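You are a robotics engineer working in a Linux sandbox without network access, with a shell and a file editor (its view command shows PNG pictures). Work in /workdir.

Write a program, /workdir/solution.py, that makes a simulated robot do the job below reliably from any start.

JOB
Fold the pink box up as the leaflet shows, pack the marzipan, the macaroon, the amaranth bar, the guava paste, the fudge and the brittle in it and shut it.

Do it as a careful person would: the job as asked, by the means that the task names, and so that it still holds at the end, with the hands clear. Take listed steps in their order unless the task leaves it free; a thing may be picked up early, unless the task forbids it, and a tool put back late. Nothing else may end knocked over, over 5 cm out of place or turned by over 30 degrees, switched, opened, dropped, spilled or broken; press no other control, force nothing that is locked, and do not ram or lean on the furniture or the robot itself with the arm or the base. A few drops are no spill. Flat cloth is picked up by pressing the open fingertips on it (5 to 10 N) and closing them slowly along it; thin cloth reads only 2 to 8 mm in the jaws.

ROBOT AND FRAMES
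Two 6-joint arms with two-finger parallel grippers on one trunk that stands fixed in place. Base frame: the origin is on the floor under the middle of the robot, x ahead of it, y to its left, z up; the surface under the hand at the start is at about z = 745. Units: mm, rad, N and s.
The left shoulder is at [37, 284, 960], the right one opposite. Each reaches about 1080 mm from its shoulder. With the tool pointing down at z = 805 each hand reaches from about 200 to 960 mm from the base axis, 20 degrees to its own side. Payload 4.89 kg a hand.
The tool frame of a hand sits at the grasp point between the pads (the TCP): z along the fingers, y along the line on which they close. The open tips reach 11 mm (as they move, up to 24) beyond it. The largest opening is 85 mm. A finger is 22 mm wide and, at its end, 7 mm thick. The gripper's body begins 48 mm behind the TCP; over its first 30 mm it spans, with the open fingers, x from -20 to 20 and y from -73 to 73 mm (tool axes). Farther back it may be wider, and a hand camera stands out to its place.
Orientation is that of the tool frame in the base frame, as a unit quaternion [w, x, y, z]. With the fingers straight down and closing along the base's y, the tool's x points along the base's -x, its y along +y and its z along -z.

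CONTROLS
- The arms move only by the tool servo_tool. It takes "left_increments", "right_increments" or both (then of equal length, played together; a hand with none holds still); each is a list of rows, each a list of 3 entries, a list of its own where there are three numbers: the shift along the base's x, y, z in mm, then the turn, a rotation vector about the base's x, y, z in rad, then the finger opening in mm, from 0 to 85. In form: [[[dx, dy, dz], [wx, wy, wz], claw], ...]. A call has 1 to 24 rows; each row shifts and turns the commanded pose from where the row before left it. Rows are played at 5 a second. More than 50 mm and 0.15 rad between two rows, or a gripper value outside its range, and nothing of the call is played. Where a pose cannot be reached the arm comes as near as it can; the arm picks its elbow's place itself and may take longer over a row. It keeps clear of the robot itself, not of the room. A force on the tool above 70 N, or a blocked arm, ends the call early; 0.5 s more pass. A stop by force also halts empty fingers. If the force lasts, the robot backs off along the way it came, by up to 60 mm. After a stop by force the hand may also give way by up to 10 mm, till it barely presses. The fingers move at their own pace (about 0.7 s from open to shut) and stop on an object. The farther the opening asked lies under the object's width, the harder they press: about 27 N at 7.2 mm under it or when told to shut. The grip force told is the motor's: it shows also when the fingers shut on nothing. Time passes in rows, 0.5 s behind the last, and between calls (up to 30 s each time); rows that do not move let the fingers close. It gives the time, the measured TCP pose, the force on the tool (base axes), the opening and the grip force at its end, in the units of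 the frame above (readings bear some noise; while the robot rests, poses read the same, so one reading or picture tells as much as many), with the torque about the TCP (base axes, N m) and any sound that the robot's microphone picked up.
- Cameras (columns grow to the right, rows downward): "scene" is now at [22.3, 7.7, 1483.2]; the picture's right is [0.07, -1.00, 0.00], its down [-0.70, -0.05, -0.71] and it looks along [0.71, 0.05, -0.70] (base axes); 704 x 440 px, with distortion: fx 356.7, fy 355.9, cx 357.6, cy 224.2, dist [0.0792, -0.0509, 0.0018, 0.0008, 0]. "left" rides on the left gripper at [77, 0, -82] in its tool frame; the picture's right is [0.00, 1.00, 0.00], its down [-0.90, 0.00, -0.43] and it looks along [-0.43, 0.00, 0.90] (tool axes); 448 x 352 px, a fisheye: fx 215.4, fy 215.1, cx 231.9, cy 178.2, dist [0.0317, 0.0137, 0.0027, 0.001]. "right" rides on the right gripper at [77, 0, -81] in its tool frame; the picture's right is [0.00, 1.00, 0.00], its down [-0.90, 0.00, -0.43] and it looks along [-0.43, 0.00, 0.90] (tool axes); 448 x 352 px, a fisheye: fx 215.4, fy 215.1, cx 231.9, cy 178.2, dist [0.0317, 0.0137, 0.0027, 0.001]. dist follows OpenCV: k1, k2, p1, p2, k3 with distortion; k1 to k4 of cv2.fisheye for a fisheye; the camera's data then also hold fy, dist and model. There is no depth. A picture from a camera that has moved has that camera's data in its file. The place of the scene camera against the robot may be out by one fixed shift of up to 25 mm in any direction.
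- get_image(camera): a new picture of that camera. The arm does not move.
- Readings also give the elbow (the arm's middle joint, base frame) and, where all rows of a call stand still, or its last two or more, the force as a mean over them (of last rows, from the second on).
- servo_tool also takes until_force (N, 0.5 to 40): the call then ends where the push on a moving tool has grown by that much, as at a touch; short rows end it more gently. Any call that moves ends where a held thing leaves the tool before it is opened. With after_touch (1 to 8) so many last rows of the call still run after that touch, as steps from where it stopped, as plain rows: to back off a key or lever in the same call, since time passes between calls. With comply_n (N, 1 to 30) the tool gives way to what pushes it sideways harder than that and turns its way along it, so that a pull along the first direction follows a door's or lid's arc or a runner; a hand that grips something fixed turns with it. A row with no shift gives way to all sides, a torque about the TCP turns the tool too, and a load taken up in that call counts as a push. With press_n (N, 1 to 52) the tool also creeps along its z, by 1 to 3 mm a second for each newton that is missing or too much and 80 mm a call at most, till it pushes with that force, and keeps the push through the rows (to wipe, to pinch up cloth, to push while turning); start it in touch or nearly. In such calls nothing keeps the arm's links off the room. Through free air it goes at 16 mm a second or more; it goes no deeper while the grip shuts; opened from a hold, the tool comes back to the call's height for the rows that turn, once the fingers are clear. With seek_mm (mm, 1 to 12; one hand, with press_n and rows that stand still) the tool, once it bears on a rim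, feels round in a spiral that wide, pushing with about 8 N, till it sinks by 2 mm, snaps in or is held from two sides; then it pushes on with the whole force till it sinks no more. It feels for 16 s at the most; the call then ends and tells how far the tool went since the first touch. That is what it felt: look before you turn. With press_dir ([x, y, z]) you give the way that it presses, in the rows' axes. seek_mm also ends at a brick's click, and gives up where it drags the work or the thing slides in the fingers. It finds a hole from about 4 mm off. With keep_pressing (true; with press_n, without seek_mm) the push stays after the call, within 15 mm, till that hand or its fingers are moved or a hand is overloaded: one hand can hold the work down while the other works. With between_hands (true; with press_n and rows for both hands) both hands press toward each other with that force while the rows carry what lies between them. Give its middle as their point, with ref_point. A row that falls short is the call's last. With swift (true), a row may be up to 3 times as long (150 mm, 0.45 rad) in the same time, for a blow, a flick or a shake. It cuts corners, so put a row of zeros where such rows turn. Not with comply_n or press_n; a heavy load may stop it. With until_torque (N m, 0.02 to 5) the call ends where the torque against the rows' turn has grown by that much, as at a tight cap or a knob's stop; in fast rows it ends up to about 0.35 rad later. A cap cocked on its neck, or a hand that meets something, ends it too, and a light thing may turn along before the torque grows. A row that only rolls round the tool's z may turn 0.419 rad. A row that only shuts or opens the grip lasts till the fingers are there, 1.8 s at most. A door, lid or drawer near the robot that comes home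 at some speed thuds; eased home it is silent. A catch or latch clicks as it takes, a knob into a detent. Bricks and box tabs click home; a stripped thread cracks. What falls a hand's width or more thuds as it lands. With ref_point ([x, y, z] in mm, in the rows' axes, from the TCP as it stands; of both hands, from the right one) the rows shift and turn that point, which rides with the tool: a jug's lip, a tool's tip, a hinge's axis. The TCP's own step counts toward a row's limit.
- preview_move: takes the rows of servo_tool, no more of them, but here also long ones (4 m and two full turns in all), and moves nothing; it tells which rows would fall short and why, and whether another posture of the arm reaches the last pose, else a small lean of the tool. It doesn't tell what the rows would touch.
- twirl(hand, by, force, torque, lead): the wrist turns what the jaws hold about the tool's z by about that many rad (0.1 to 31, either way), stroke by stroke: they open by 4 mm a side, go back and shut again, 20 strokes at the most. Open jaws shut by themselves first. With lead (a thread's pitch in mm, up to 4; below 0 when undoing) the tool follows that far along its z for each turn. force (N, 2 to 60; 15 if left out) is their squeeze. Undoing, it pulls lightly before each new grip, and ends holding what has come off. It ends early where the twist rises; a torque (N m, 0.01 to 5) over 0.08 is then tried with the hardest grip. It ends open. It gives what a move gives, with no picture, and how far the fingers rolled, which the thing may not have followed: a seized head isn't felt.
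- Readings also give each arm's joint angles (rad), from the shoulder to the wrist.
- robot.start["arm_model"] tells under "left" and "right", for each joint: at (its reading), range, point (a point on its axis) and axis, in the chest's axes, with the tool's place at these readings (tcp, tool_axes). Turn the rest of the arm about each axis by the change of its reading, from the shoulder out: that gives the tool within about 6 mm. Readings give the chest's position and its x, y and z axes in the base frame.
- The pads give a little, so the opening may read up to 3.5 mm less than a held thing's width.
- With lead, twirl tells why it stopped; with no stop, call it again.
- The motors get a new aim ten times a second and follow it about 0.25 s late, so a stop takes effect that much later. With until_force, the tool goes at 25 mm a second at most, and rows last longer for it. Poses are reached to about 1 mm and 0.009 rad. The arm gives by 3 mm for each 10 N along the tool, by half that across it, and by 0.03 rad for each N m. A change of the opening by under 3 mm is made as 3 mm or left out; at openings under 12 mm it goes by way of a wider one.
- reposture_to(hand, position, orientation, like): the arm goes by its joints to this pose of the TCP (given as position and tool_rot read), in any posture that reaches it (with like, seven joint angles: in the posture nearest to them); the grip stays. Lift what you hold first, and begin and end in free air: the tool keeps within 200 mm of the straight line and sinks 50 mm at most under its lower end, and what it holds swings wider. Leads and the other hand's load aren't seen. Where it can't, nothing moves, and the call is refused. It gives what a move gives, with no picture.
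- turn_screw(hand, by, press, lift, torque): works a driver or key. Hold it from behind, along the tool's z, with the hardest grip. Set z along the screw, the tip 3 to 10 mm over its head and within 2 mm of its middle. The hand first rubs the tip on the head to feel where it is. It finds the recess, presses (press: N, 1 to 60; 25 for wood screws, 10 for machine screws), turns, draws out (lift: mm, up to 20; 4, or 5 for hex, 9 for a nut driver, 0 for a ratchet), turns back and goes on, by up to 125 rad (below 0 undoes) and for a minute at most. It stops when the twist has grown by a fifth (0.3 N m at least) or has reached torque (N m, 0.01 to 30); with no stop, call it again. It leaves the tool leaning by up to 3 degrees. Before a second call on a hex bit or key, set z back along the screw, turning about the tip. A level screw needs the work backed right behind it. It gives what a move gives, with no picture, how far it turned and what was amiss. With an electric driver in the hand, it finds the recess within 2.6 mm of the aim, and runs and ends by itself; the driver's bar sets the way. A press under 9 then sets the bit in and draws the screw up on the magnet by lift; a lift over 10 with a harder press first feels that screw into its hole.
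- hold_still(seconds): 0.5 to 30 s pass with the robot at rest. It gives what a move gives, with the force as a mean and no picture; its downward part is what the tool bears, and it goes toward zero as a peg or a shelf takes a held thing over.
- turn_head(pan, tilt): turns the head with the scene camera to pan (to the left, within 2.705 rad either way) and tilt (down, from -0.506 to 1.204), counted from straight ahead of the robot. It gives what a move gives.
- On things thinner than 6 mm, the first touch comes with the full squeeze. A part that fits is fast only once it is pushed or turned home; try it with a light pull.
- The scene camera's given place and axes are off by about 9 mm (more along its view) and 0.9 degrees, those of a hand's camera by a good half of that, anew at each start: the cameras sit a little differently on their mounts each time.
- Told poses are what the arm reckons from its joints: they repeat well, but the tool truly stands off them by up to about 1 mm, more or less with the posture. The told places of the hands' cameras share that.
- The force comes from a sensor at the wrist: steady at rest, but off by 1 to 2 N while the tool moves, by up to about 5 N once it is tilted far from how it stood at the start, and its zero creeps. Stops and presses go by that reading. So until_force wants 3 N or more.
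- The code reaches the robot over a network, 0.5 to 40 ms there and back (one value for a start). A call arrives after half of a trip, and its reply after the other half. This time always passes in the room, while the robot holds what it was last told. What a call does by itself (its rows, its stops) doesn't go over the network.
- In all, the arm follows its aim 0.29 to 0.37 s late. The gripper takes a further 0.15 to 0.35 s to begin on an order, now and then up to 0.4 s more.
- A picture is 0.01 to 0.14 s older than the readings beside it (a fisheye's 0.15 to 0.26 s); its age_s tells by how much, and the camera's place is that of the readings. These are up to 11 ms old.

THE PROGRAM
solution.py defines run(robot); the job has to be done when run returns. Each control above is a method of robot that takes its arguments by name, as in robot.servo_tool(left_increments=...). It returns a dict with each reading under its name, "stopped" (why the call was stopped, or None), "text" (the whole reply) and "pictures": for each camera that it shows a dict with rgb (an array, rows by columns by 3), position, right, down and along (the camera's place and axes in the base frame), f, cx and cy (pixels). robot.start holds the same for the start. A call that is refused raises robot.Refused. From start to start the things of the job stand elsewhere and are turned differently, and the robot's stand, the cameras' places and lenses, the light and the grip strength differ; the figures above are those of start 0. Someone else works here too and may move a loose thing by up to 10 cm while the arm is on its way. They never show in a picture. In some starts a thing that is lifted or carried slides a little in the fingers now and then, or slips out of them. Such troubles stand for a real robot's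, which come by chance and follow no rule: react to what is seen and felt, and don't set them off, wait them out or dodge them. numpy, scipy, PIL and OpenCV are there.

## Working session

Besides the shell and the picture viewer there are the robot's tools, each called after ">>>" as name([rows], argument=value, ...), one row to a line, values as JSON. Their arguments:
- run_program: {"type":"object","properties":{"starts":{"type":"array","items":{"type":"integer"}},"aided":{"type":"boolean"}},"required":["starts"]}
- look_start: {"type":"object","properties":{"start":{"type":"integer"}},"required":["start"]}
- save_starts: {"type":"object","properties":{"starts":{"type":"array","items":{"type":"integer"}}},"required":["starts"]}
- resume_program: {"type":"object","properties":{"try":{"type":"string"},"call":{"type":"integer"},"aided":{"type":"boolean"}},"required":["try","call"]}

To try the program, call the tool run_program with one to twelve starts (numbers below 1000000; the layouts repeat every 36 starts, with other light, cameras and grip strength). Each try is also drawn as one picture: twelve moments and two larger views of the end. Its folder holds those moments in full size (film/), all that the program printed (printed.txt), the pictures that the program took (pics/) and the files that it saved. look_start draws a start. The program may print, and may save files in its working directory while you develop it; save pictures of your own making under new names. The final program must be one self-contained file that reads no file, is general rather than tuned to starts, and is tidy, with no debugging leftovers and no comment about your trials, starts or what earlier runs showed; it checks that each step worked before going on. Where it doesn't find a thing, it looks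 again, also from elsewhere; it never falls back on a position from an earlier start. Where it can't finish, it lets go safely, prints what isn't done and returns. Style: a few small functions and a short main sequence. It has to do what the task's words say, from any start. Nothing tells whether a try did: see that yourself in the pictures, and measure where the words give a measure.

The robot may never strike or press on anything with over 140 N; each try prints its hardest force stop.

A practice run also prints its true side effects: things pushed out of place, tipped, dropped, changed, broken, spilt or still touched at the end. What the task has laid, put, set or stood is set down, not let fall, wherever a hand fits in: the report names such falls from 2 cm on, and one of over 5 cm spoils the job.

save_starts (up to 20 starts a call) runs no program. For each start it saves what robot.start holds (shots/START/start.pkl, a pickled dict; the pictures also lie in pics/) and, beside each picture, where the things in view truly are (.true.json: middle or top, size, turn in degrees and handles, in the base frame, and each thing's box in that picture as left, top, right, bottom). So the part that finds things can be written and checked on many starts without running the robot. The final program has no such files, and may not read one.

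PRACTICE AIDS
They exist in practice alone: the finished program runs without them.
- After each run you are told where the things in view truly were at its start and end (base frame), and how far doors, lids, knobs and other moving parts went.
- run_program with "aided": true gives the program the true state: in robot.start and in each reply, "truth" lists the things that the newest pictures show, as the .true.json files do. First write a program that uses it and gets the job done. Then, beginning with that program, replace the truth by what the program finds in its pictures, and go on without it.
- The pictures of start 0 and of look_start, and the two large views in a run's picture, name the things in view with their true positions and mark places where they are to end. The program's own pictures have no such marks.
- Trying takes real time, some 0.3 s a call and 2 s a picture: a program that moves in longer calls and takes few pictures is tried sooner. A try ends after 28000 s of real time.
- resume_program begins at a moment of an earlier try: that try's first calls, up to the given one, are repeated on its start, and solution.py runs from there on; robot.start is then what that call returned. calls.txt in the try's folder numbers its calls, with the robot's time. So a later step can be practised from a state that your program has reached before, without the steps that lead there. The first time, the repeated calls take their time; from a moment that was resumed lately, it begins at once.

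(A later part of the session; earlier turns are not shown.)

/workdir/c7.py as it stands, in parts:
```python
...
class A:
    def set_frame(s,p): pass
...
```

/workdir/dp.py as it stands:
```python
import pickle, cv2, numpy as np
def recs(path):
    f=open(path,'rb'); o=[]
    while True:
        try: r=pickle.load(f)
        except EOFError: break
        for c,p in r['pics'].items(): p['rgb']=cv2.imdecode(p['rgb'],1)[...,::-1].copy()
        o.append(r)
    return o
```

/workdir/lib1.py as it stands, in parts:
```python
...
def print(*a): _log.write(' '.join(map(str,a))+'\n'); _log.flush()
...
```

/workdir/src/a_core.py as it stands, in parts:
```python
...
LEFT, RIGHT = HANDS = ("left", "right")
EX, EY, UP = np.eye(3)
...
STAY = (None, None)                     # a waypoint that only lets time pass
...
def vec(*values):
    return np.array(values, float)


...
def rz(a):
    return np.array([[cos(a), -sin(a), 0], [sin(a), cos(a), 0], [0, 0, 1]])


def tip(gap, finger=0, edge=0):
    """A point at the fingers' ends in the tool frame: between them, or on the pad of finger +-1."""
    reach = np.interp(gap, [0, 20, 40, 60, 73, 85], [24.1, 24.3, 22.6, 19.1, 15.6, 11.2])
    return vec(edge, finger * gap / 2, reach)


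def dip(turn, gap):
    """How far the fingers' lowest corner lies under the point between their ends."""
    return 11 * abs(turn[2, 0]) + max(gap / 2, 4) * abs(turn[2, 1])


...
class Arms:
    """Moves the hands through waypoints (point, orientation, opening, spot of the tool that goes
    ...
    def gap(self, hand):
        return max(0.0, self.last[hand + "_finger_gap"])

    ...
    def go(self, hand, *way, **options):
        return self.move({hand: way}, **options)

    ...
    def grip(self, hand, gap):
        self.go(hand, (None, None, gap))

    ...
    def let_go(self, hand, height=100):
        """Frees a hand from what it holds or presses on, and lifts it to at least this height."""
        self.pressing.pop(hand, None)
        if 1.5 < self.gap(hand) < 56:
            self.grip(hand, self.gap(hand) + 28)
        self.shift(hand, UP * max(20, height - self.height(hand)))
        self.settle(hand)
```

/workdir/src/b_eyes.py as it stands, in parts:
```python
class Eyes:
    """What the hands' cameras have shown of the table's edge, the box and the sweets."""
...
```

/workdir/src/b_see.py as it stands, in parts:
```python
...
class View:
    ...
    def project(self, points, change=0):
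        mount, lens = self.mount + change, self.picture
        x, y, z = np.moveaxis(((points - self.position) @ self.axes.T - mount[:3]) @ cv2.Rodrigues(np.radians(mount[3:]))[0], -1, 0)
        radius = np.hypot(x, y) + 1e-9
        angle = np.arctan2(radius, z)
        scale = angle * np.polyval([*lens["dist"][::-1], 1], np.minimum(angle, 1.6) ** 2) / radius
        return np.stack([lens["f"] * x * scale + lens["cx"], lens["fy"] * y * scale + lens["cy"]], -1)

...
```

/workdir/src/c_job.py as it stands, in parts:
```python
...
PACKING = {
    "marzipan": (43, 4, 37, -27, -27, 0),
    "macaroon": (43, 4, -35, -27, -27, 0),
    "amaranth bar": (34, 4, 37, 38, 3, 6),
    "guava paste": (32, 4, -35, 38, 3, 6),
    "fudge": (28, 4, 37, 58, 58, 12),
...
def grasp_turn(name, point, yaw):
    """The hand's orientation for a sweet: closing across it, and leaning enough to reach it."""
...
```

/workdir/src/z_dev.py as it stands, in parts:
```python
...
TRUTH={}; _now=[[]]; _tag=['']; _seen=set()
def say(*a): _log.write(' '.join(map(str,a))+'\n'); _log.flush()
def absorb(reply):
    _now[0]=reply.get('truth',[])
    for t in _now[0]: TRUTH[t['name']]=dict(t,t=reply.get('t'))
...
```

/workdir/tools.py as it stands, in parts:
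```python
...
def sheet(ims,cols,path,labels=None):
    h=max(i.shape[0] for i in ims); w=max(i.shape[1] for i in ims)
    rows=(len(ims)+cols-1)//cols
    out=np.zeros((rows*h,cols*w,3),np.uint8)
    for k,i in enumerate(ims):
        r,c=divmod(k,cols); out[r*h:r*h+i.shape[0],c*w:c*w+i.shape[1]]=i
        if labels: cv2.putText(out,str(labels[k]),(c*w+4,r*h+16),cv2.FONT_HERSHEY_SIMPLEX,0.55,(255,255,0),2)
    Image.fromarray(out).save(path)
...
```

```bash
cd /workdir && for s in 56 45 68 51; do echo "== $s"; sed -n '/flap., 0): 84/,$p' runs/027_start$s/log.txt | sed -E 's/ box [0-9]+ [0-9]+ y.*//' | grep -v LOOK | cut -c1-130 | head -42; done
```

```text
== 56
   evidence 0.91 {('flap', 0): 84, 'back': 29}
   ASTRAY right [-1.   0.8 -9.4]
   NOTE ['right hand out of reach, approached as far as the arm can: row 7 (row 7: joint 3 at its end (1 is at the shoulder); shor
   ASTRAY right [-8.2  2.7 -2.4]
   sweets  | marz 0.34 e398 | maca 0.26 e404 z0 | amar 0.47 e288 | guav 0.32 e312 | fudg 0.35 e271 | brit 0.55 e260
   sweets  | marz 0.24 e328 | maca 0.20 e204 | amar 0.46 e243 | guav 0.21 e241 | fudg 0.75 e3 | brit 0.38 e295 z0
   sweets  | marz 0.09 e191 | maca 0.17 e262 | amar 0.44 e118 z0 | guav 0.20 e237 | fudg 0.31 e286 | brit 0.38 e149
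   sweets  | marz 0.41 e356 | maca 0.25 e192 | amar 0.45 e115 z0 | guav 0.42 e301 | fudg 1.00 e2 | brit 0.93 e2
   NOTE ['right hand out of reach, approached as far as the arm can: row 4 (row 4: joint 3 at its end (1 is at the shoulder); shor
   ASTRAY right [-10.4  -7.2  -5.8]
   sweets  | marz 0.39 e372 | maca 0.26 e330 | amar 0.53 e356 | guav 0.35 e303 | fudg 0.30 e319 | brit 0.44 e222 z0
   NOTE ['right hand out of reach, approached as far as the arm can: row 1 (row 1: joint 3 at its end (1 is at the shoulder); shor
   ASTRAY right [-51.   80.8 -65.8]
   NOTE ['right hand out of reach, approached as far as the arm can: row 1 (row 1: joint 3 at its end (1 is at the shoulder); shor
   ASTRAY right [-41.4  62.5  -1.2]
   sweets  | marz 0.39 e385 | maca 0.29 e518 | amar 0.56 e356 | guav 0.41 e301 | fudg 0.29 e313 | brit 0.51 e176
   NOTE ['right hand out of reach, approached as far as the arm can: row 1 (row 1: joint 3 at its end (1 is at the shoulder); shor
   ASTRAY right [ -43.3 -113.8  -64.1]
   NOTE ['right hand out of reach, approached as far as the arm can: row 1 (row 1: joint 3 at its end (1 is at the shoulder); shor
   ASTRAY right [ -43.4 -111.5    0.6]
   sweets  | marz 0.45 e526 | maca 0.35 e415 | amar 0.48 e445 | guav 0.41 e476 | fudg 0.40 e344 | brit 0.44 e343 z0
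   NOTE ['right hand out of reach, approached as far as the arm can: row 1 (row 1: joint 3 at its end (1 is at the shoulder); shor
   ASTRAY right [-121.4 -165.5  -64.4]
   NOTE ['right hand out of reach, approached as far as the arm can: row 1 (row 1: joint 3 at its end (1 is at the shoulder); shor
   ASTRAY right [-121.7 -164.5    0.9]
   sweets  | marz 0.48 e591 | maca 0.34 e561 | amar 0.47 e483 | guav 0.42 e443 | fudg 0.39 e365 | brit 0.41 e377
   NOTE ['right hand out of reach, approached as far as the arm can: row 1 (row 1: joint 3 at its end (1 is at the shoulder); shor
   ASTRAY right [-183.5 -184.8  -64.1]
   NOTE ['right hand out of reach, approached as far as the arm can: row 1 (row 1: joint 3 at its end (1 is at the shoulder); shor
   ASTRAY right [-182.9 -184.     0.3]
   sweets  | marz 0.46 e591 | maca 0.34 e561 | amar 0.43 e451 | guav 0.48 e482 | fudg 0.47 e473 | brit 0.41 e377
   NOTE ['right hand out of reach, approached as far as the arm can: row 1 (row 1: joint 3 at its end (1 is at the shoulder); shor
   ASTRAY right [-187.4 -185.3   77.4]
   NOTE ['right hand out of reach, approached as far as the arm can: row 1 (row 1: joint 3 at its end (1 is at the shoulder); shor
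   ASTRAY right [-187.5 -185.2  105.1]
   grip marzipan 61.2 0.1
   NOTE ['right hand out of reach, approached as far as the arm can: row 1 (row 1: joint 3 at its end (1 is at the shoulder); shor
   ASTRAY right [-187.3 -184.8   67.9]
   LOST marzipan
   NOTE ['right hand out of reach, approached as far as the arm can: row 1 (row 1: joint 3 at its end (1 is at the shoulder); shor
   ASTRAY right [-184.3 -182.6  -46. ]
   NOTE ['right hand out of reach, approached as far as the arm can: row 1 (row 1: joint 3 at its end (1 is at the shoulder); shor
== 45
   evidence 0.86 {('flap', 0): 84, 'back': 29}
   ASTRAY right [  0.5   0.6 -10.3]
   sweets  | marz 1.16 e1 | maca 0.80 e2 | amar 0.83 e1 | guav 0.85 e4 | fudg 0.70 e31 | brit 0.57 e191
   grip marzipan 40.8 4.2
[406.9] down marzipan |r [38 -26 9] F[0 0 0] g41
   at  marz [38 -27 11]
   sweets  | maca 0.85 e3 | amar 0.93 e3 | guav 0.83 e3 | fudg 0.71 e32 | brit 0.61 e127
   grip macaroon 42.8 19.0
[426.9] down macaroon |r [-35 -27 10] F[0 0 -1] g43
   at  marz [38 -26 11] maca [-32 -26 13]
   sweets  | amar 0.98 e1 | guav 0.77 e2 | fudg 0.92 e3 | brit 0.89 e2
   grip amaranth bar 34.0 18.8
[450.5] down amaranth bar |r [37 4 14] F[0 2 2] g34
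   at  marz [40 -51 11] maca [-32 -26 13] amar [40 4 12]
   sweets  | guav 0.61 e82 | fudg 0.94 e112 | brit 0.84 e2
   sweets  | guav 0.92 e1 | fudg 0.97 e3 | brit 0.87 e1
   sweets  | guav 0.61 e80 | fudg 0.99 e112 | brit 0.82 e2
   sweets  | guav 0.66 e89 | fudg 0.95 e3 | brit 0.45 e133
   sweets  | guav 0.94 e1 | fudg 0.95 e1 | brit 0.79 e1
   sweets  | guav 0.60 e82 | fudg 0.95 e113 | brit 0.85 e2
   sweets  | guav 0.24 e311 | fudg 0.23 e292 | brit 0.34 e369
   sweets  | guav 0.93 e21 | fudg 0.30 e189 | brit 0.52 e53
   sweets  | guav 0.56 e79 | fudg 0.89 e113 | brit 0.88 e2
   sweets  | guav 0.86 e2 | fudg 0.96 e3 | brit 0.93 e2
   sweets  | guav 0.88 e2 | fudg 0.26 e134 | brit 0.79 e4
   sweets  | guav 0.64 e82 | fudg 0.95 e113 | brit 0.86 e2
   sweets  | guav 0.82 e2 | fudg 0.98 e3 | brit 0.87 e1
   sweets  | guav 1.01 e2 | fudg 0.98 e3 | brit 0.74 e3
   sweets  | guav 0.62 e82 | fudg 0.95 e113 | brit 0.86 e2
   sweets  | guav 0.85 e2 | fudg 0.93 e3 | brit 0.87 e1
== 68
   evidence 0.86 {('flap', 0): 84, 'back': 29}
   ASTRAY right [ -0.1  -0.1 -10.6]
   sweets  | marz 1.09 e1 | maca 0.89 e1 | amar 0.97 e4 | guav 0.93 e1 | fudg 0.33 e114 | brit 0.47 e193 z0
   grip marzipan 40.7 4.9
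[436.4] down marzipan |r [37 -27 10] F[0 1 0] g41
   at  marz [42 -27 11]
   sweets  | maca 0.89 e2 | amar 0.64 e3 | guav 1.00 e1 | fudg 0.26 e153 | brit 0.50 e184
   grip macaroon 42.4 16.8
[456.2] down macaroon |r [-34 -27 9] F[0 0 0] g42
   at  marz [37 -27 11] maca [-40 -27 13]
   sweets  | amar 0.91 e1 | guav 0.87 e1 | fudg 0.96 e4 | brit 0.98 e1
   grip amaranth bar 34.0 16.5
[480.5] down amaranth bar |r [38 2 11] F[-1 2 0] g34
   at  marz [43 -53 11] maca [-37 -27 13] amar [41 3 12]
   sweets  | guav 0.52 e91 | fudg 0.97 e100 | brit 0.83 e3
   sweets  | guav 0.79 e5 | fudg 1.12 e1 | brit 0.73 e1
   sweets  | guav 0.49 e91 | fudg 0.96 e102 | brit 0.92 e3
   sweets  | guav 0.25 e276 | fudg 0.18 e330 | brit 0.41 e98
   sweets  | guav 0.24 e254 | fudg 0.22 e452 z3 | brit 0.32 e178 z0
   sweets  | guav 0.99 e6 | fudg 1.11 e1 | brit 1.00 e1
   sweets  | guav 0.50 e91 | fudg 0.91 e101 | brit 0.83 e1
   sweets  | guav 0.72 e3 | fudg 1.09 e1 | brit 0.74 e1
   sweets  | guav 0.90 e1 | fudg 0.61 e22 | brit 0.58 e13
   sweets  | guav 0.46 e90 | fudg 0.96 e102 | brit 0.79 e3
   sweets  | guav 0.81 e5 | fudg 1.08 e1 | brit 0.72 e1
   sweets  | guav 0.83 e3 | fudg 0.32 e142 | brit 0.37 e159
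   sweets  | guav 0.54 e91 | fudg 0.98 e102 | brit 0.79 e3
   sweets  | guav 0.79 e5 | fudg 1.07 e1 | brit 0.73 e1
== 51
   evidence 0.94 {('flap', 0): 84, 'back': 29}
   ASTRAY right [  0.4   0.5 -10.3]
   sweets  | marz 0.90 e1 | maca 1.01 e0 | amar 0.74 e2 | guav 0.80 e4 | fudg 0.54 e30 | brit 0.42 e210
   grip marzipan 40.5 5.9
[445.3] down marzipan |r [37 -27 11] F[-1 1 0] g40
   at  marz [40 -26 11]
   sweets  | maca 1.09 e4 | amar 0.67 e2 | guav 0.80 e3 | fudg 0.64 e9 | brit 0.44 e19
   grip macaroon 42.4 21.5
[466.7] down macaroon |r [-35 -27 11] F[0 1 1] g42
   at  marz [35 -27 11] maca [-37 -27 13]
   sweets  | amar 0.85 e1 | guav 0.90 e2 | fudg 0.88 e1 | brit 0.65 e1
   grip amaranth bar 34.3 23.8
   STOPPED stopped in row 6 (right hand): the force on the tool changed by as much as was asked; the 
   touched 1.3286360290083703
[496.5] down amaranth bar |r [37 4 16] F[-1 3 4] g34
   at  marz [40 -50 11] maca [-32 -28 13] amar [40 5 12]
   sweets  | guav 0.99 e0 | fudg 0.85 e2 | brit 0.88 e4
   STOPPED stopped in row 1 (right hand): the held thing left the tool; the commanded pose is now the
   grip guava paste 28.4 0.1
   LOST guava paste
   sweets  | guav 0.87 e3 | fudg 0.88 e2 | brit 0.86 e4
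   grip guava paste 28.4 0.2
   LOST guava paste
   sweets  | guav 0.89 e1 | fudg 0.89 e2 | brit 0.87 e3
   grip guava paste 25.7 2.8
[551.4] down guava paste |r [-34 3 12] F[-1 1 -1] g26
   at  marz [40 -49 11] maca [-29 -47 13] amar [40 5 12] guav [-31 4 12]
   sweets  | fudg 0.87 e1 | brit 1.01 e3
   grip fudge 28.4 24.4
[574.8] down fudge |r [39 58 12] F[0 1 -1] g28
   at  marz [41 -49 11] maca [-28 -48 13] amar [40 5 12] guav [-31 4 12] fudg [39 57 12]
   sweets  | brit 0.91 e3
   grip brittle 32.1 23.3
[598.8] down brittle |r [-34 57 13] F[-1 0 -1] g32
   at  marz [41 -49 11] maca [-29 -48 13] amar [40 5 12] guav [-31 4 12] fudg [39 57 12] brit [-31 58 11]
[615.3] shut 164 |l [-1 -47 97] F[1 0 2] g0 |r [-19 -105 25] F[-1 1 -2] g0
[618.7] tucked |l [-1 -47 97] F[0 1 3] g0 |r [-19 -79 69] F[0 0 -4] g0
[621.3] out |l [-1 -51 82] F[0 0 2] g0 |r [-19 -126 69] F[1 1 -4] g0
[623.6] pressed |l [-1 -54 49] F[0 0 4] g0 |r [-20 -126 69] F[1 2 -4] g0
   evidence 0.96 {'back': 90, 'lid': 91}
```

```bash
cd /workdir && for s in 77 113; do grep -v "joints allow" runs/026_start$s/log.txt | grep -E "^guava|^marzi|STOPPED" | sed -E 's/ +STOPPED.*/S/; s/^guava/g/; s/^marzi/m/' | tr '\n' '|' | cut -c1-2300; echo; done; sed -n '/grip amaranth/,/grip fudge/p' runs/027_start44/log.txt | sed -E 's/ box [0-9]+ [0-9]+ y.*//' | grep -v LOOK | cut -c1-120; grep -h -B1 -E "grip (marz|guava)" runs/02[67]*/log.txt | grep -A1 STOPPED | grep grip
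```

```text
S|g [-3] 29.3/2.3 29.3/2.7 up 29.3/2.7 z775|g [2, -3] 34.1/0.0 27.9/4.5 27.9/4.1 up 27.9/4.5 z775|g [-2] 29.9/1.3 29.9/2.2 up 29.9/1.3 z775|g [-3] 29.7/1.7 29.7/1.7 up 29.7/1.8|g [2, -3] 34.3/0.1 28.4/2.4 28.8/2.8 up 28.8/2.8|g [-2] 29.3/2.5 28.8/2.4 up 28.8/2.9|g [-3] 29.7/2.0 29.7/2.4 up 29.7/2.2|g [2, -3] 34.3/0.1 28.4/3.8 28.4/4.2 up 28.4/3.4|g [-2] 30.4/1.0 30.4/1.5 up 30.4/1.3|g [-3] 28.4/3.6 28.4/3.9 up 28.4/3.7 z774|S|g [2, -3] 34.1/0.0 29.7/1.9 29.7/1.9 up 29.7/1.8 z774|g [-2] 29.3/2.5 29.3/2.4 up 29.3/2.5 z774|g [-3] 29.7/2.1 29.7/2.2 up 29.7/2.0|g [2, -3] 34.3/0.0 28.4/3.5 28.4/2.9 up 28.4/3.4|g [-2] 30.4/1.1 30.4/1.7 up 30.4/1.0|g [-3] 28.8/2.9 28.8/2.7 up 28.8/2.6|g [2, -3] 33.7/0.1 29.7/1.9 29.7/2.2 up 29.7/2.4|g [-2] 28.8/2.6 28.8/3.0 up 28.8/3.0|g [-3] 29.3/2.1 29.3/2.2 up 29.3/2.1 z775|g [2, -3] 34.3/0.1 27.9/3.6 27.9/4.2 up 27.9/3.5 z775|g [-2] 30.4/1.1 30.4/1.1 up 30.4/1.0 z775|m [-3] 42.0/3.9 42.0/3.9 up 40.5/0.0 z762|m [2, -3] 45.1/0.1 40.5/0.2 40.5/0.1 up 41.1/2.9 z762|m [-2] 41.1/0.1 41.1/0.0 up 41.6/1.3 z762|m [-3] 39.6/0.0 39.6/0.1 up 39.6/0.0|m [2, -3] 44.9/0.1 39.6/0.0 39.6/0.1 up 40.0/1.3|m [-2] 40.7/0.0 40.7/0.0 up 40.7/0.1|m [-3] 39.6/0.1 39.6/0.0 up 39.6/0.0|m [2, -3] 44.9/0.0 39.6/0.1 39.6/0.1 up 40.0/0.2|m [-2] 40.7/0.0 40.7/0.0 up 40.7/0.0|

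g [-4] 29.2/2.4 29.2/1.7 up 29.2/1.7 z775|g [2, -4] 34.0/0.0 29.2/2.2 29.2/2.4 up 29.2/2.0 z774|g [-5] 28.4/3.3 28.4/3.1 up 28.4/3.5 z775|g [-4] 29.2/1.7 29.2/2.3 up 29.2/2.5|g [2, -4] 34.0/0.0 29.2/2.7 29.2/2.8 up 29.2/2.4|g [-5] 28.4/3.2 28.4/3.7 up 28.4/3.8|g [-4] 29.2/2.4 29.2/2.1 up 29.2/2.5|g [2, -4] 34.0/0.1 29.2/2.6 29.2/2.7 up 29.2/2.6|g [-5] 28.4/3.3 28.4/3.7 up 28.4/3.5|g [-4] 29.2/2.0 29.2/2.5 up 29.2/2.6 z775|g [2, -4] 34.0/0.0 29.2/2.5 29.2/2.9 up 29.2/2.5 z775|g [-5] 28.4/3.4 28.4/3.0 up 28.4/3.0 z774|g [-4] 29.2/2.4 29.2/2.6 up 29.2/2.0|g [2, -4] 34.0/0.0 29.2/2.3 29.2/2.3 up 29.2/2.4|g [-5] 28.4/2.8 28.4/3.1 up 28.4/3.4|g [-4] 29.2/2.3 29.2/2.1 up 29.2/2.3|g [2, -4] 34.0/0.1 29.2/2.6 29.2/2.4 up 29.2/1.8|g [-5] 28.4/2.9 28.4/3.5 up 28.4/3.6|g [-4] 29.2/2.1 29.2/1.8 up 29.2/2.1 z775|g [2, -4] 34.0/0.2 29.2/2.5 29.2/2.3 up 29.2/2.3 z775|g [-5] 28.4/2.8 28.4/2.7 up 28.4/3.1 z771|m [-4] 41.2/3.5 41.2/3.7 up 41.2/4.3 z774|m [2, -4] 44.8/0.0 40.8/4.8 40.8/4.8 up 40.8/5.0 z774|m [-5] 40.8/4.6 40.8/5.1 up 40.8/4.6 z774|m [-4] 41.2/4.0 41.2/3.7 up 41.2/4.5|m [2, -4] 44.8/0.1 40.8/4.5 40.8/4.6 up 40.8/5.0|m [-5] 40.8/5.1 40.8/4.7 up 40.8/5.3|m [-4] 41.2/3.8 41.2/4.0 up 41.2/2.7|m [2, -4] 44.8/0.0 40.8/4.5 40.8/4.7 up 40.8/4.8|m [-5] 40.8/5.2 40.8/5.0 up 40.8/5.1|

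   grip amaranth bar 34.0 17.7
[480.6] down amaranth bar |r [37 2 12] F[1 1 1] g34
   at  marz [39 -54 11] maca [-33 -28 13] amar [37 2 12]
   sweets  | guav 0.70 e1 | fudg 0.85 e6 | brit 0.77 e3
   grip guava paste 28.4 0.1
   LOST guava paste
   sweets  | guav 0.62 e1 | fudg 0.82 e4 | brit 0.81 e17
   sweets  | guav 0.65 e1 | fudg 0.84 e27 | brit 0.85 e15
   STOPPED stopped in row 1 (right hand): the held thing left the tool; the commanded pose is now the
   grip guava paste 29.2 2.5
   STOPPED stopped in row 2 (right hand): the held thing left the tool; the commanded pose is now the
   LOST guava paste
   sweets  | guav 0.62 e19 | fudg 0.84 e29 | brit 0.79 e4
   sweets  | guav 0.67 e3 | fudg 0.87 e19 | brit 0.86 e15
   grip guava paste 27.5 2.7
[539.2] down guava paste |r [-35 3 13] F[1 1 1] g28
   at  marz [39 -54 11] maca [-32 -48 13] amar [36 2 12] guav [-32 2 12]
   sweets  | fudg 0.90 e3 | brit 0.92 e4
   grip fudge 28.1 18.2
   grip guava paste 29.2 2.5
   grip marzipan 39.7 2.0
   grip guava paste 28.4 0.1
```

```bash
cd /workdir && cat > /tmp/q2.py <<'E'
import sys; sys.path.insert(0,'/workdir')
from dp import recs; from tools import *
ims=[];lab=[]
for s in (51,44):
    R=recs(f'/workdir/runs/027_start{s}/data.pkl')
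    L=[r for r in R if r['tag']=='down amaranth bar'][1:]
    for r in L[1::2][:3]:
        p=r['pics']['right']; t=r['truth']['guava paste']; print(s,r['t'],t['centre'],t['yaw'],t['tilt'],t.get('size'),{k:v for k,v in t.items() if k not in('name','centre','yaw','tilt','size','t')})
        u,v=project(p,t['centre']).astype(int); ims.append(up(p['rgb'][max(v-60,0):v+60,u-70:u+70],3)); lab.append(f"{s} {r['t']}")
sheet(ims,3,'/tmp/a.png',lab)
E
python /tmp/q2.py; awk '$2>500 && $2<530' runs/027_start51/calls.txt | tr '\n' ';'
```

```text
51 507.5 [672.0, -116.0, 763.0] -66.0 0 [42.0, 32.0, 19.0] {'foot_top_z': [754.0, 773.0]}
51 521.5 [672.0, -116.0, 763.0] -70.0 0 [42.0, 32.0, 19.0] {'foot_top_z': [754.0, 773.0]}
51 534.9 [669.0, -117.0, 763.0] -70.0 0 [42.0, 32.0, 19.0] {'foot_top_z': [754.0, 773.0]}
44 489.5 [877.0, -142.0, 763.0] 2.0 0 [42.0, 32.0, 19.0] {'foot_top_z': [754.0, 773.0]}
44 501.8 [851.0, -79.0, 763.0] -2.0 0 [42.0, 32.0, 19.0] {'foot_top_z': [754.0, 773.0]}
44 505.5 [851.0, -79.0, 763.0] -2.0 0 [42.0, 32.0, 19.0] {'foot_top_z': [754.0, 773.0]}
256 500.1 s servo_tool;257 502.1 s servo_tool;258 502.1 s get_image;259 506.0 s servo_tool;260 506.0 s get_image;261 507.5 s servo_tool;262 507.6 s get_image;263 509.1 s servo_tool;264 511.2 s servo_tool;265 513.0 s servo_tool;266 514.0 s servo_tool;267 515.1 s servo_tool;268 516.4 s servo_tool;269 517.5 s servo_tool;270 518.5 s hold_still;271 520.0 s servo_tool;272 520.0 s get_image;273 521.5 s servo_tool;274 521.5 s get_image;275 523.3 s servo_tool;276 525.4 s servo_tool;277 527.1 s servo_tool;278 528.2 s servo_tool;279 529.7 s servo_tool;
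```

View /tmp/a.png

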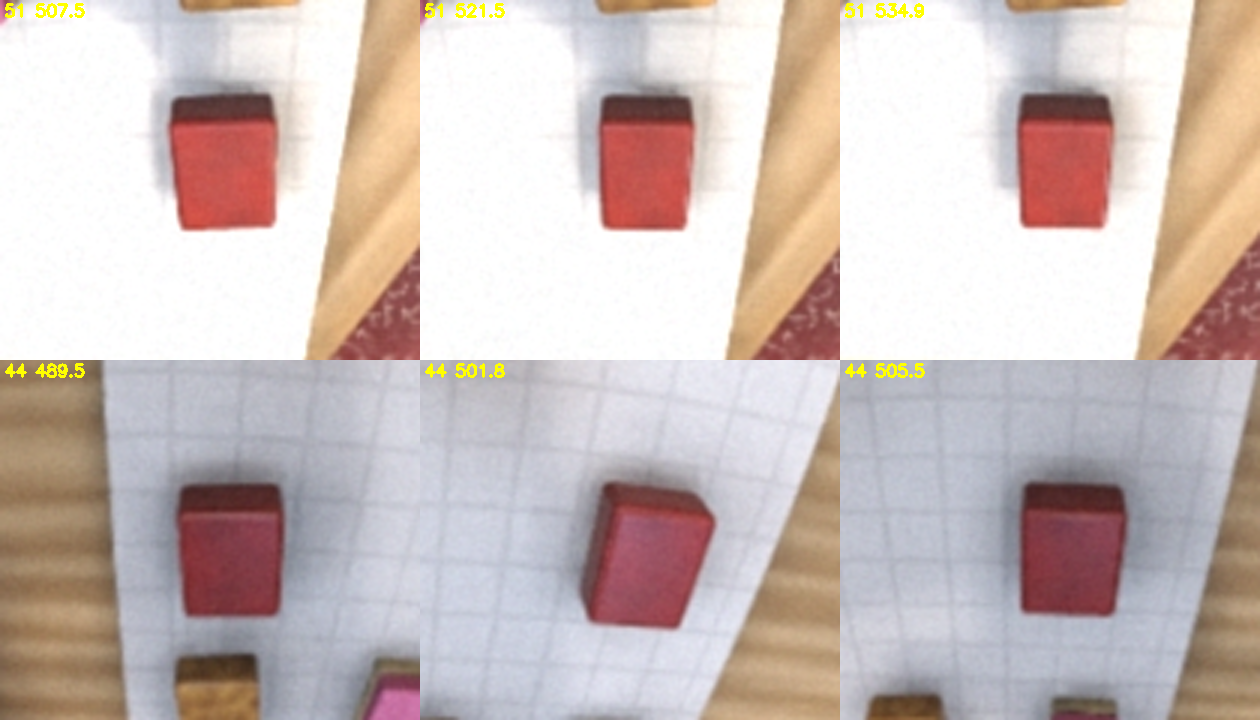

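```bash
cd /workdir && cat > src/x_grip.py <<'E'
def run(robot):
    try:
        absorb(robot.start); arms=Arms(robot); eyes=Eyes(arms); eyes.place=vec(900,500,0)
        for name,k in (('guava paste',1.15),('marzipan',1.75)):
            t=TRUTH[name]; point,yaw=vec(*t['centre'][:2],9),t['yaw']; w=PACKING[name][0]; turn,spot=grasp_turn(name,point,yaw),tip(w); low=2.5+dip(turn,w)
            arms.set_frame((0,0,0))
            arms.go(RIGHT,*[(point+UP*z,turn,w+18,spot) for z in (170,70,36,low)],STAY); base=None
            for scheme in ([3,0,-3],[5,2,-1,-4],[2,-4],[-3],[-4]):
                o=f'{name[:5]} {scheme} w{w:.1f}:'; ws=[]
                for j in range(7):
                    s=(-1)**j; arms.go(RIGHT,(point+UP*low+turn[:,1]*2*s,rz(3*s)@turn,w+18,spot),STAY)
                    n=len(STOPS)
                    for d in scheme: arms.grip(RIGHT,w+d)
                    g,f=arms.gap(RIGHT),arms.last['right_finger_force']; ws.append(g+f/k)
                    o+=f" {'S'*(len(STOPS)-n)}{g:.1f}/{f:.1f}"
                    arms.grip(RIGHT,w+18)
                    if f<0.5: w-=2; o+='!'
                say(o,'w0 %.1f>%.1f'%(np.mean(ws[:2]),np.mean(ws[-2:])))
            arms.let_go(RIGHT,170)
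    except Exception as e: say(traceback.format_exc()); print('CRASH',repr(e)[:100])
STOPS=[]
def trace(arms,reply):
    absorb(reply)
    if reply['stopped']: STOPS.append(1)
E
./mk src/x_grip.py
```

```text
(no output)
```

>>> run_program(starts=[51,49,67,44], aided=true)

```text
start 51: the program ran to its end; ended at 428 s after 311 calls; force stops 0; side effects: sweet marzipan broken; sweet guava broken; picture: runs/028_start51/film.png
truly, at the start (base frame, mm): pink box middle [778.0, 322.0, 746.0], turned -18.0 degrees; marzipan middle [713.0, -18.0, 762.0], turned -66.0 degrees; pink box inside top [778.0, 324.0, 748.0], turned -18.0 degrees; macaroon middle [646.0, -42.0, 764.0], turned -73.0 degrees; amaranth bar middle [740.0, -91.0, 763.0], turned -64.0 degrees; guava paste middle [672.0, -116.0, 763.0], turned -66.0 degrees; fudge middle [766.0, -165.0, 763.0], turned -73.0 degrees; brittle middle [699.0, -189.0, 762.0], turned -64.0 degrees; pink box left front ear middle [629.0, 242.0, 746.0], turned to -0.0 degrees (shut 90.0, open 0.0); pink box left side middle [667.0, 359.0, 746.0], turned to 0.0 degrees (shut 90.0, open 0.0); pink box front wall middle [740.0, 206.0, 746.0], turned to -0.0 degrees (shut 90.0, open 0.0); pink box wall top middle [731.0, 179.0, 746.0], turned to -0.0 degrees (shut 90.0, open 0.0); pink box inner wall middle [722.0, 153.0, 746.0], turned to 0.0 degrees (shut 90.0, open 0.0); pink box left back ear middle [705.0, 474.0, 746.0], turned to 0.0 degrees (shut 90.0, open 0.0); pink box back wall middle [816.0, 438.0, 746.0], turned to -0.0 degrees (shut 90.0, open 0.0); sweets board middle [706.0, -103.0, 749.0], turned -160.0 degrees
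truly, at the end (base frame, mm): pink box middle [778.0, 322.0, 746.0], turned -18.0 degrees; marzipan middle [710.0, -17.0, 762.0], turned -63.0 degrees; pink box inside top [778.0, 324.0, 748.0], turned -18.0 degrees; macaroon middle [646.0, -42.0, 764.0], turned -73.0 degrees; amaranth bar middle [740.0, -91.0, 763.0], turned -64.0 degrees; guava paste middle [675.0, -125.0, 763.0], turned -63.0 degrees; fudge middle [766.0, -165.0, 763.0], turned -73.0 degrees; brittle middle [699.0, -189.0, 762.0], turned -64.0 degrees; sweets board middle [706.0, -103.0, 749.0], turned -160.0 degrees; pink box left front ear middle [629.0, 242.0, 746.0], turned to -0.0 degrees (shut 90.0, open 0.0); pink box inner wall middle [722.0, 153.0, 746.0], turned to 0.0 degrees (shut 90.0, open 0.0); pink box left side middle [667.0, 359.0, 746.0], turned to 0.0 degrees (shut 90.0, open 0.0); pink box wall top middle [731.0, 179.0, 746.0], turned to -0.0 degrees (shut 90.0, open 0.0); pink box front wall middle [740.0, 206.0, 746.0], turned to -0.0 degrees (shut 90.0, open 0.0); pink box right front ear middle [850.0, 169.0, 746.0], turned to -0.0 degrees (shut 90.0, open 0.0); pink box left back ear middle [705.0, 474.0, 746.0], turned to 0.0 degrees (shut 90.0, open 0.0)
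truly, parts that move: pink box left front ear turns from 90 (shut) to 0 (open) degrees: -0 at the start, -0 to -0 on the way, -0 at the end; pink box left side turns from 90 (shut) to 0 (open) degrees: 0 at the start, 0 to 0 on the way, 0 at the end; pink box front wall turns from 90 (shut) to 0 (open) degrees: -0 at the start, -0 to -0 on the way, -0 at the end; pink box wall top turns from 90 (shut) to 0 (open) degrees: -0 at the start, -0 to -0 on the way, -0 at the end; pink box inner wall turns from 90 (shut) to 0 (open) degrees: 0 at the start, 0 to 0 on the way, 0 at the end; pink box left back ear turns from 90 (shut) to 0 (open) degrees: 0 at the start, 0 to 0 on the way, 0 at the end; pink box back wall turns from 90 (shut) to 0 (open) degrees: -0 at the start, -0 to -0 on the way, -0 at the end; pink box right front ear turns from 90 (shut) to 0 (open) degrees: -0 at the start, -0 to -0 on the way, -0 at the end

start 49: the program ran to its end; ended at 418 s after 310 calls; force stops 0; side effects: sweet marzipan broken; sweet guava broken; picture: runs/028_start49/film.png
truly, at the start (base frame, mm): pink box middle [774.0, 250.0, 746.0], turned 1.0 degrees; marzipan middle [775.0, -104.0, 762.0], turned 1.0 degrees; pink box inside top [774.0, 252.0, 748.0], turned 1.0 degrees; macaroon middle [771.0, -176.0, 764.0], turned -6.0 degrees; amaranth bar middle [853.0, -108.0, 763.0], turned 3.0 degrees; guava paste middle [849.0, -180.0, 763.0], turned 1.0 degrees; fudge middle [931.0, -112.0, 763.0], turned -6.0 degrees; brittle middle [927.0, -184.0, 762.0], turned 3.0 degrees; pink box left side middle [657.0, 247.0, 746.0], turned to 0.0 degrees (shut 90.0, open 0.0); pink box left front ear middle [661.0, 125.0, 746.0], turned to -0.0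 degrees (shut 90.0, open 0.0); pink box left back ear middle [654.0, 368.0, 746.0], turned to 0.0 degrees (shut 90.0, open 0.0); pink box front wall middle [777.0, 128.0, 746.0], turned to -0.0 degrees (shut 90.0, open 0.0); pink box wall top middle [778.0, 100.0, 746.0], turned to -0.0 degrees (shut 90.0, open 0.0); pink box back wall middle [771.0, 372.0, 746.0], turned to -0.0 degrees (shut 90.0, open 0.0); pink box inner wall middle [779.0, 72.0, 746.0], turned to -0.0 degrees (shut 90.0, open 0.0); pink box right side middle [891.0, 253.0, 746.0], turned to 0.0 degrees (shut 90.0, open 0.0)
truly, at the end (base frame, mm): pink box middle [774.0, 250.0, 746.0], turned 1.0 degrees; marzipan middle [773.0, -104.0, 762.0], turned 0.0 degrees; pink box inside top [774.0, 252.0, 748.0], turned 1.0 degrees; macaroon middle [771.0, -176.0, 764.0], turned -6.0 degrees; amaranth bar middle [853.0, -108.0, 763.0], turned 3.0 degrees; guava paste middle [846.0, -179.0, 763.0], turned 4.0 degrees; fudge middle [931.0, -112.0, 763.0], turned -6.0 degrees; brittle middle [927.0, -184.0, 762.0], turned 3.0 degrees; sweets board middle [851.0, -144.0, 749.0], turned -93.0 degrees; pink box left side middle [657.0, 247.0, 746.0], turned to 0.0 degrees (shut 90.0, open 0.0); pink box left front ear middle [661.0, 125.0, 746.0], turned to -0.0 degrees (shut 90.0, open 0.0); pink box inner wall middle [779.0, 72.0, 746.0], turned to -0.0 degrees (shut 90.0, open 0.0); pink box wall top middle [778.0, 100.0, 746.0], turned to -0.0 degrees (shut 90.0, open 0.0); pink box left back ear middle [654.0, 368.0, 746.0], turned to 0.0 degrees (shut 90.0, open 0.0); pink box front wall middle [777.0, 128.0, 746.0], turned to -0.0 degrees (shut 90.0, open 0.0); pink box back wall middle [771.0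, 372.0, 746.0], turned to -0.0 degrees (shut 90.0, open 0.0)
truly, parts that move: pink box left side turns from 90 (shut) to 0 (open) degrees: 0 at the start, 0 to 0 on the way, 0 at the end; pink box left front ear turns from 90 (shut) to 0 (open) degrees: -0 at the start, -0 to -0 on the way, -0 at the end; pink box left back ear turns from 90 (shut) to 0 (open) degrees: 0 at the start, 0 to 0 on the way, 0 at the end; pink box front wall turns from 90 (shut) to 0 (open) degrees: -0 at the start, -0 to -0 on the way, -0 at the end; pink box wall top turns from 90 (shut) to 0 (open) degrees: -0 at the start, -0 to -0 on the way, -0 at the end; pink box back wall turns from 90 (shut) to 0 (open) degrees: -0 at the start, -0 to -0 on the way, -0 at the end; pink box inner wall turns from 90 (shut) to 0 (open) degrees: -0 at the start, -0 to -0 on the way, -0 at the end; pink box right side turns from 90 (shut) to 0 (open) degrees: 0 at the start, 0 to 0 on the way, 0 at the end

start 67: the program ran to its end; ended at 381 s after 305 calls; force stops 0; side effects: sweet marzipan broken; sweet guava broken; picture: runs/028_start67/film.png
truly, at the start (base frame, mm): pink box middle [744.0, 196.0, 746.0], turned 28.0 degrees; marzipan middle [868.0, -207.0, 762.0], turned 1.0 degrees; pink box inside top [743.0, 198.0, 748.0], turned 28.0 degrees; macaroon middle [864.0, -279.0, 764.0], turned -6.0 degrees; amaranth bar middle [946.0, -212.0, 763.0], turned 3.0 degrees; guava paste middle [942.0, -284.0, 763.0], turned 1.0 degrees; fudge middle [1024.0, -217.0, 763.0], turned -6.0 degrees; brittle middle [1020.0, -289.0, 762.0], turned 3.0 degrees; pink box left back ear middle [584.0, 249.0, 746.0], turned to 0.0 degrees (shut 90.0, open 0.0);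 pink box left side middle [641.0, 141.0, 746.0], turned to 0.0 degrees (shut 90.0, open 0.0); pink box back wall middle [687.0, 304.0, 746.0], turned to -0.0 degrees (shut 90.0, open 0.0); pink box left lid wing middle [536.0, 360.0, 746.0], turned to 0.0 degrees (shut 90.0, open 0.0); pink box left front ear middle [698.0, 33.0, 746.0], turned to -0.0 degrees (shut 90.0, open 0.0); pink box lid middle [632.0, 407.0, 746.0], turned to -0.0 degrees (shut 90.0, open 0.0); pink box front wall middle [801.0, 89.0, 746.0], turned to -0.0 degrees (shut 90.0, open 0.0); pink box right back ear middle [790.0, 358.0, 746.0], turned to 0.0 degrees (shut 90.0, open 0.0)
truly, at the end (base frame, mm): pink box middle [744.0, 196.0, 746.0], turned 28.0 degrees; marzipan middle [865.0, -205.0, 762.0], turned 3.0 degrees; pink box inside top [743.0, 198.0, 748.0], turned 28.0 degrees; macaroon middle [864.0, -279.0, 764.0], turned -6.0 degrees; amaranth bar middle [946.0, -212.0, 763.0], turned 3.0 degrees; guava paste middle [931.0, -283.0, 763.0], turned 4.0 degrees; fudge middle [1024.0, -217.0, 763.0], turned -6.0 degrees; brittle middle [1020.0, -289.0, 762.0], turned 3.0 degrees; sweets board middle [944.0, -248.0, 749.0], turned -93.0 degrees; pink box left back ear middle [584.0, 249.0, 746.0], turned to 0.0 degrees (shut 90.0, open 0.0); pink box left side middle [641.0, 141.0, 746.0], turned to 0.0 degrees (shut 90.0, open 0.0); pink box inner wall middle [827.0, 39.0, 746.0], turned to 0.0 degrees (shut 90.0, open 0.0); pink box back wall middle [687.0, 304.0, 746.0], turned to -0.0 degrees (shut 90.0, open 0.0); teal t-shirt middle [976.0, -462.0, 781.0], its own corners (two of the hem, then the upper outer ends) [[981.0, -541.0, 750.0], [972.0, -469.0, 750.0], [1074.0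, -413.0, 750.0], [899.0, -517.0, 750.0]], the middle of its top edge [999.0, -378.0, 754.0], 21% lying open; pink box left lid wing middle [536.0, 360.0, 746.0], turned to 0.0 degrees (shut 90.0, open 0.0); pink box wall top middle [814.0, 64.0, 746.0], turned to -0.0 degrees (shut 90.0, open 0.0)
truly, parts that move: pink box left back ear turns from 90 (shut) to 0 (open) degrees: 0 at the start, 0 to 0 on the way, 0 at the end; pink box left side turns from 90 (shut) to 0 (open) degrees: 0 at the start, 0 to 0 on the way, 0 at the end; pink box back wall turns from 90 (shut) to 0 (open) degrees: -0 at the start, -0 to -0 on the way, -0 at the end; pink box left lid wing turns from 90 (shut) to 0 (open) degrees: 0 at the start, 0 to 0 on the way, 0 at the end; pink box left front ear turns from 90 (shut) to 0 (open) degrees: -0 at the start, -0 to -0 on the way, -0 at the end; pink box lid turns from 90 (shut) to 0 (open) degrees: -0 at the start, -0 to -0 on the way, -0 at the end; pink box front wall turns from 90 (shut) to 0 (open) degrees: -0 at the start, -0 to -0 on the way, -0 at the end; pink box right back ear turns from 90 (shut) to 0 (open) degrees: 0 at the start, 0 to 0 on the way, 0 at the end

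start 44: the program ran to its end; ended at 418 s after 309 calls; force stops 0; side effects: none; picture: runs/028_start44/film.png
truly, at the start (base frame, mm): pink box middle [821.0, 225.0, 746.0], turned 4.0 degrees; marzipan middle [801.0, -67.0, 762.0], turned 2.0 degrees; pink box inside top [821.0, 226.0, 748.0], turned 4.0 degrees; macaroon middle [799.0, -139.0, 764.0], turned -5.0 degrees; amaranth bar middle [879.0, -70.0, 763.0], turned 4.0 degrees; guava paste middle [877.0, -142.0, 763.0], turned 2.0 degrees; fudge middle [957.0, -73.0, 763.0], turned -5.0 degrees; brittle middle [955.0, -145.0, 762.0], turned 4.0 degrees; pink box left side middle [705.0, 216.0, 746.0], turned to 0.0 degrees (shut 90.0, open 0.0); pink box left back ear middle [696.0, 337.0, 746.0], turned to 0.0 degrees (shut 90.0, open 0.0); pink box left front ear middle [714.0, 94.0, 746.0], turned to -0.0 degrees (shut 90.0, open 0.0); pink box left lid wing middle [697.0, 458.0, 746.0], turned to 0.0 degrees (shut 90.0, open 0.0); pink box back wall middle [812.0, 346.0, 746.0], turned to -0.0 degrees (shut 90.0, open 0.0); pink box front wall middle [830.0, 103.0, 746.0], turned to -0.0 degrees (shut 90.0, open 0.0); sweets board middle [878.0, -106.0, 749.0], turned -92.0 degrees; pink box wall top middle [832.0, 75.0, 746.0], turned to -0.0 degrees (shut 90.0, open 0.0)
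truly, at the end (base frame, mm): pink box middle [821.0, 225.0, 746.0], turned 4.0 degrees; marzipan middle [798.0, -67.0, 762.0], turned -1.0 degrees; pink box inside top [821.0, 226.0, 748.0], turned 4.0 degrees; macaroon middle [799.0, -139.0, 764.0], turned -5.0 degrees; amaranth bar middle [879.0, -70.0, 763.0], turned 4.0 degrees; guava paste middle [865.0, -142.0, 763.0], turned 5.0 degrees; fudge middle [957.0, -73.0, 763.0], turned -5.0 degrees; brittle middle [955.0, -145.0, 762.0], turned 4.0 degrees; sweets board middle [878.0, -106.0, 749.0], turned -92.0 degrees; pink box inner wall middle [834.0, 47.0, 746.0], turned to 0.0 degrees (shut 90.0, open 0.0); pink box wall top middle [832.0, 75.0, 746.0], turned to -0.0 degrees (shut 90.0, open 0.0); pink box front wall middle [830.0, 103.0, 746.0], turned to -0.0 degrees (shut 90.0, open 0.0); pink box left front ear middle [714.0, 94.0, 746.0], turned to -0.0 degrees (shut 90.0, open 0.0); pink box right front ear middle [946.0, 111.0, 746.0], turned to -0.0 degrees (shut 90.0, open 0.0); pink box left side middle [705.0, 216.0, 746.0], turned to 0.0 degrees (shut 90.0, open 0.0); pink box left back ear middle [696.0, 337.0, 746.0], turned to 0.0 degrees (shut 90.0, open 0.0)
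truly, parts that move: pink box left side turns from 90 (shut) to 0 (open) degrees: 0 at the start, 0 to 0 on the way, 0 at the end; pink box left back ear turns from 90 (shut) to 0 (open) degrees: 0 at the start, 0 to 0 on the way, 0 at the end; pink box left front ear turns from 90 (shut) to 0 (open) degrees: -0 at the start, -0 to -0 on the way, -0 at the end; pink box left lid wing turns from 90 (shut) to 0 (open) degrees: 0 at the start, 0 to 0 on the way, 0 at the end; pink box back wall turns from 90 (shut) to 0 (open) degrees: -0 at the start, -0 to -0 on the way, -0 at the end; pink box front wall turns from 90 (shut) to 0 (open) degrees: -0 at the start, -0 to -0 on the way, -0 at the end; pink box wall top turns from 90 (shut) to 0 (open) degrees: -0 at the start, -0 to -0 on the way, -0 at the end; pink box inner wall turns from 90 (shut) to 0 (open) degrees: 0 at the start, 0 to 0 on the way, 0 at the end
```

```bash
cd /workdir; for s in 51 49 67 44; do echo == $s; cut -c1-200 runs/028_start$s/log.txt; done
```

```text
== 51
guava [3, 0, -3] w32.0: 28.4/3.1 28.9/2.8 28.1/4.3 S29.2/0.0! 25.9/3.3 27.3/1.3 26.5/2.2 w0 31.2>28.4
guava [5, 2, -1, -4] w30.0: 25.9/2.9 25.9/3.5 25.9/3.1 25.7/3.7 25.7/3.5 25.1/5.1 25.9/3.3 w0 28.7>29.2
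guava [2, -4] w30.0: 26.5/2.6 25.7/3.5 25.9/3.1 25.9/2.3 26.5/2.2 25.9/3.1 26.5/2.4 w0 28.8>28.6
guava [-3] w30.0: 26.5/2.8 25.9/2.4 27.3/1.3 25.9/2.6 27.3/1.2 S27.3/1.3 27.5/0.8 w0 28.5>28.3
guava [-4] w30.0: 25.1/2.2 26.5/1.0 25.1/3.1 26.5/1.2 25.1/2.3 24.8/2.9 25.9/1.2 w0 27.2>27.1
marzi [3, 0, -3] w43.0: 41.3/2.7 41.3/4.1 40.8/3.9 40.5/5.9 40.8/2.7 40.8/4.9 40.5/5.3 w0 43.2>43.6
marzi [5, 2, -1, -4] w43.0: S40.8/0.0! S36.7/5.5 36.7/5.0 S38.1/2.0 38.1/0.4! S35.9/4.3 S35.9/2.4 w0 40.3>37.8
marzi [2, -4] w39.0: 35.6/3.2 35.6/5.0 35.9/2.6 35.6/5.0 35.9/2.4 35.9/3.4 S35.9/2.6 w0 37.9>37.6
marzi [-3] w39.0: 36.5/1.0 36.7/1.1 36.7/0.7 36.7/0.6 36.5/1.2 36.7/1.3 36.7/0.4! w0 37.2>37.2
marzi [-4] w37.0: S34.3/10.5 34.3/5.2 34.0/5.7 34.3/5.3 34.3/4.8 34.8/4.7 34.0/6.1 w0 38.8>37.5
== 49
guava [3, 0, -3] w32.0: 27.9/4.4 27.9/4.4 28.8/2.9 27.9/4.9 28.8/2.9 27.9/4.2 28.8/3.4 w0 31.7>31.7
guava [5, 2, -1, -4] w32.0: 27.3/5.3 27.5/4.9 S26.9/3.3 27.5/2.5 27.5/2.0 27.5/2.7 27.3/2.9 w0 31.8>29.8
guava [2, -4] w32.0: 28.3/1.5 27.5/2.4 26.9/3.3 28.3/1.7 27.3/2.5 27.5/3.0 27.5/1.8 w0 29.6>29.6
guava [-3] w32.0: 29.6/1.3 27.5/2.7 30.0/0.6 28.8/1.0 29.2/1.2 S29.2/0.1! S26.9/0.0! w0 30.3>28.1
guava [-4] w28.0: 24.4/2.7 23.9/3.5 24.4/2.0 23.9/3.2 24.4/1.6 23.5/3.7 23.9/3.6 w0 26.8>26.9
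marzi [3, 0, -3] w43.0: 40.7/3.5 40.7/5.6 40.3/5.5 41.2/3.2 40.7/3.1 40.7/4.2 S40.7/0.5 w0 43.3>42.0
marzi [5, 2, -1, -4] w43.0: 39.7/3.2 S39.7/1.4 39.7/0.3! S38.0/3.6 37.6/2.7 37.6/5.0 40.3/1.1 w0 41.0>40.7
marzi [2, -4] w41.0: 37.6/1.9 37.6/3.4 S37.6/2.1 S38.0/2.1 38.0/0.6 37.6/3.0 38.0/1.2 w0 39.1>39.0
marzi [-3] w41.0: 38.0/1.2 38.4/0.5 38.4/0.8 38.4/0.4! 36.3/5.5 37.2/3.8 37.2/3.4 w0 38.7>39.3
marzi [-4] w39.0: 36.3/5.5 S35.9/5.8 35.9/3.5 35.9/5.3 33.2/30.6 36.3/2.8 35.9/2.9 w0 39.3>37.7
== 67
guava [3, 0, -3] w32.0: 28.8/3.7 28.8/3.6 28.8/3.2 29.2/2.8 28.8/3.3 28.8/2.6 28.8/3.0 w0 32.0>31.2
guava [5, 2, -1, -4] w32.0: 28.3/3.4 28.3/2.7 28.1/4.0 28.3/3.8 28.3/3.4 28.1/3.8 28.3/3.9 w0 31.0>31.5
guava [2, -4] w32.0: 29.2/2.4 28.8/3.1 28.8/3.0 28.3/3.1 23.2/18.4 28.3/1.1 28.3/0.4! w0 31.4>29.0
guava [-3] w30.0: 26.9/2.5 S27.6/1.2 27.1/1.2 27.6/0.9 26.0/2.2 27.1/0.8 26.0/3.0 w0 28.9>28.2
guava [-4] w30.0: 26.5/1.7 S26.9/0.6 S26.9/0.7 26.0/1.6 26.5/1.2 25.3/2.3 26.5/1.0 w0 27.7>27.3
marzi [3, 0, -3] w43.0: 41.2/3.9 41.2/3.2 41.2/4.0 40.7/3.4 41.2/3.5 40.7/2.8 49.9/0.0! w0 43.2>46.1
marzi [5, 2, -1, -4] w41.0: 38.9/7.2 38.9/5.9 39.1/6.2 38.4/7.5 39.1/6.1 38.9/6.1 39.1/6.1 w0 42.6>42.5
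marzi [2, -4] w41.0: 39.1/6.7 38.4/6.6 39.1/6.1 38.9/6.2 38.9/7.4 39.1/5.1 39.1/6.5 w0 42.5>42.4
marzi [-3] w41.0: 39.6/4.6 39.1/3.6 39.6/4.1 39.6/3.4 39.6/4.1 36.8/30.1 S38.9/2.5 w0 41.7>47.2
marzi [-4] w41.0: 38.0/3.7 38.0/3.4 38.0/3.8 38.0/3.6 38.4/3.4 38.0/3.3 38.4/4.0 w0 40.0>40.3
== 44
guava [3, 0, -3] w32.0: S29.2/1.5 29.7/0.7 28.9/1.8 28.9/1.8 S29.2/1.5 28.9/2.0 28.9/1.8 w0 30.4>30.6
guava [5, 2, -1, -4] w32.0: 28.1/2.8 S29.2/2.2 S28.9/1.5 27.3/2.5 27.5/3.1 27.5/1.7 28.4/2.0 w0 30.8>29.6
guava [2, -4] w32.0: 27.5/2.3 27.5/2.4 28.4/1.4 27.5/1.9 28.4/1.4 S28.9/0.2! 27.3/2.9 w0 29.5>29.4
guava [-3] w30.0: 28.1/1.4 28.1/1.3 27.5/1.9 27.3/2.7 27.3/2.7 27.5/2.5 27.5/2.7 w0 29.3>29.8
guava [-4] w30.0: 26.7/3.4 S26.7/2.3 26.5/2.3 26.5/2.9 25.9/3.2 26.7/2.2 26.7/1.3 w0 29.2>28.2
marzi [3, 0, -3] w43.0: 41.3/2.8 41.3/3.5 41.3/2.6 41.3/2.9 41.3/2.0 41.6/3.1 40.0/0.0! w0 43.1>41.7
marzi [5, 2, -1, -4] w41.0: S39.7/8.0 40.0/8.6 39.7/7.4 S40.0/9.3 40.0/7.9 40.0/7.8 39.7/7.1 w0 44.6>44.1
marzi [2, -4] w41.0: 39.7/8.2 40.0/8.0 39.7/7.6 40.0/7.7 39.7/7.7 40.0/9.2 39.7/7.8 w0 44.5>44.7
marzi [-3] w41.0: 40.0/6.6 40.5/6.6 40.0/4.7 40.0/6.9 40.0/6.7 40.5/7.1 40.5/5.6 w0 44.0>44.1
marzi [-4] w41.0: 39.7/7.7 39.7/9.1 39.7/7.1 40.0/7.6 40.0/8.2 40.0/7.8 40.0/7.0 w0 44.5>44.2
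```

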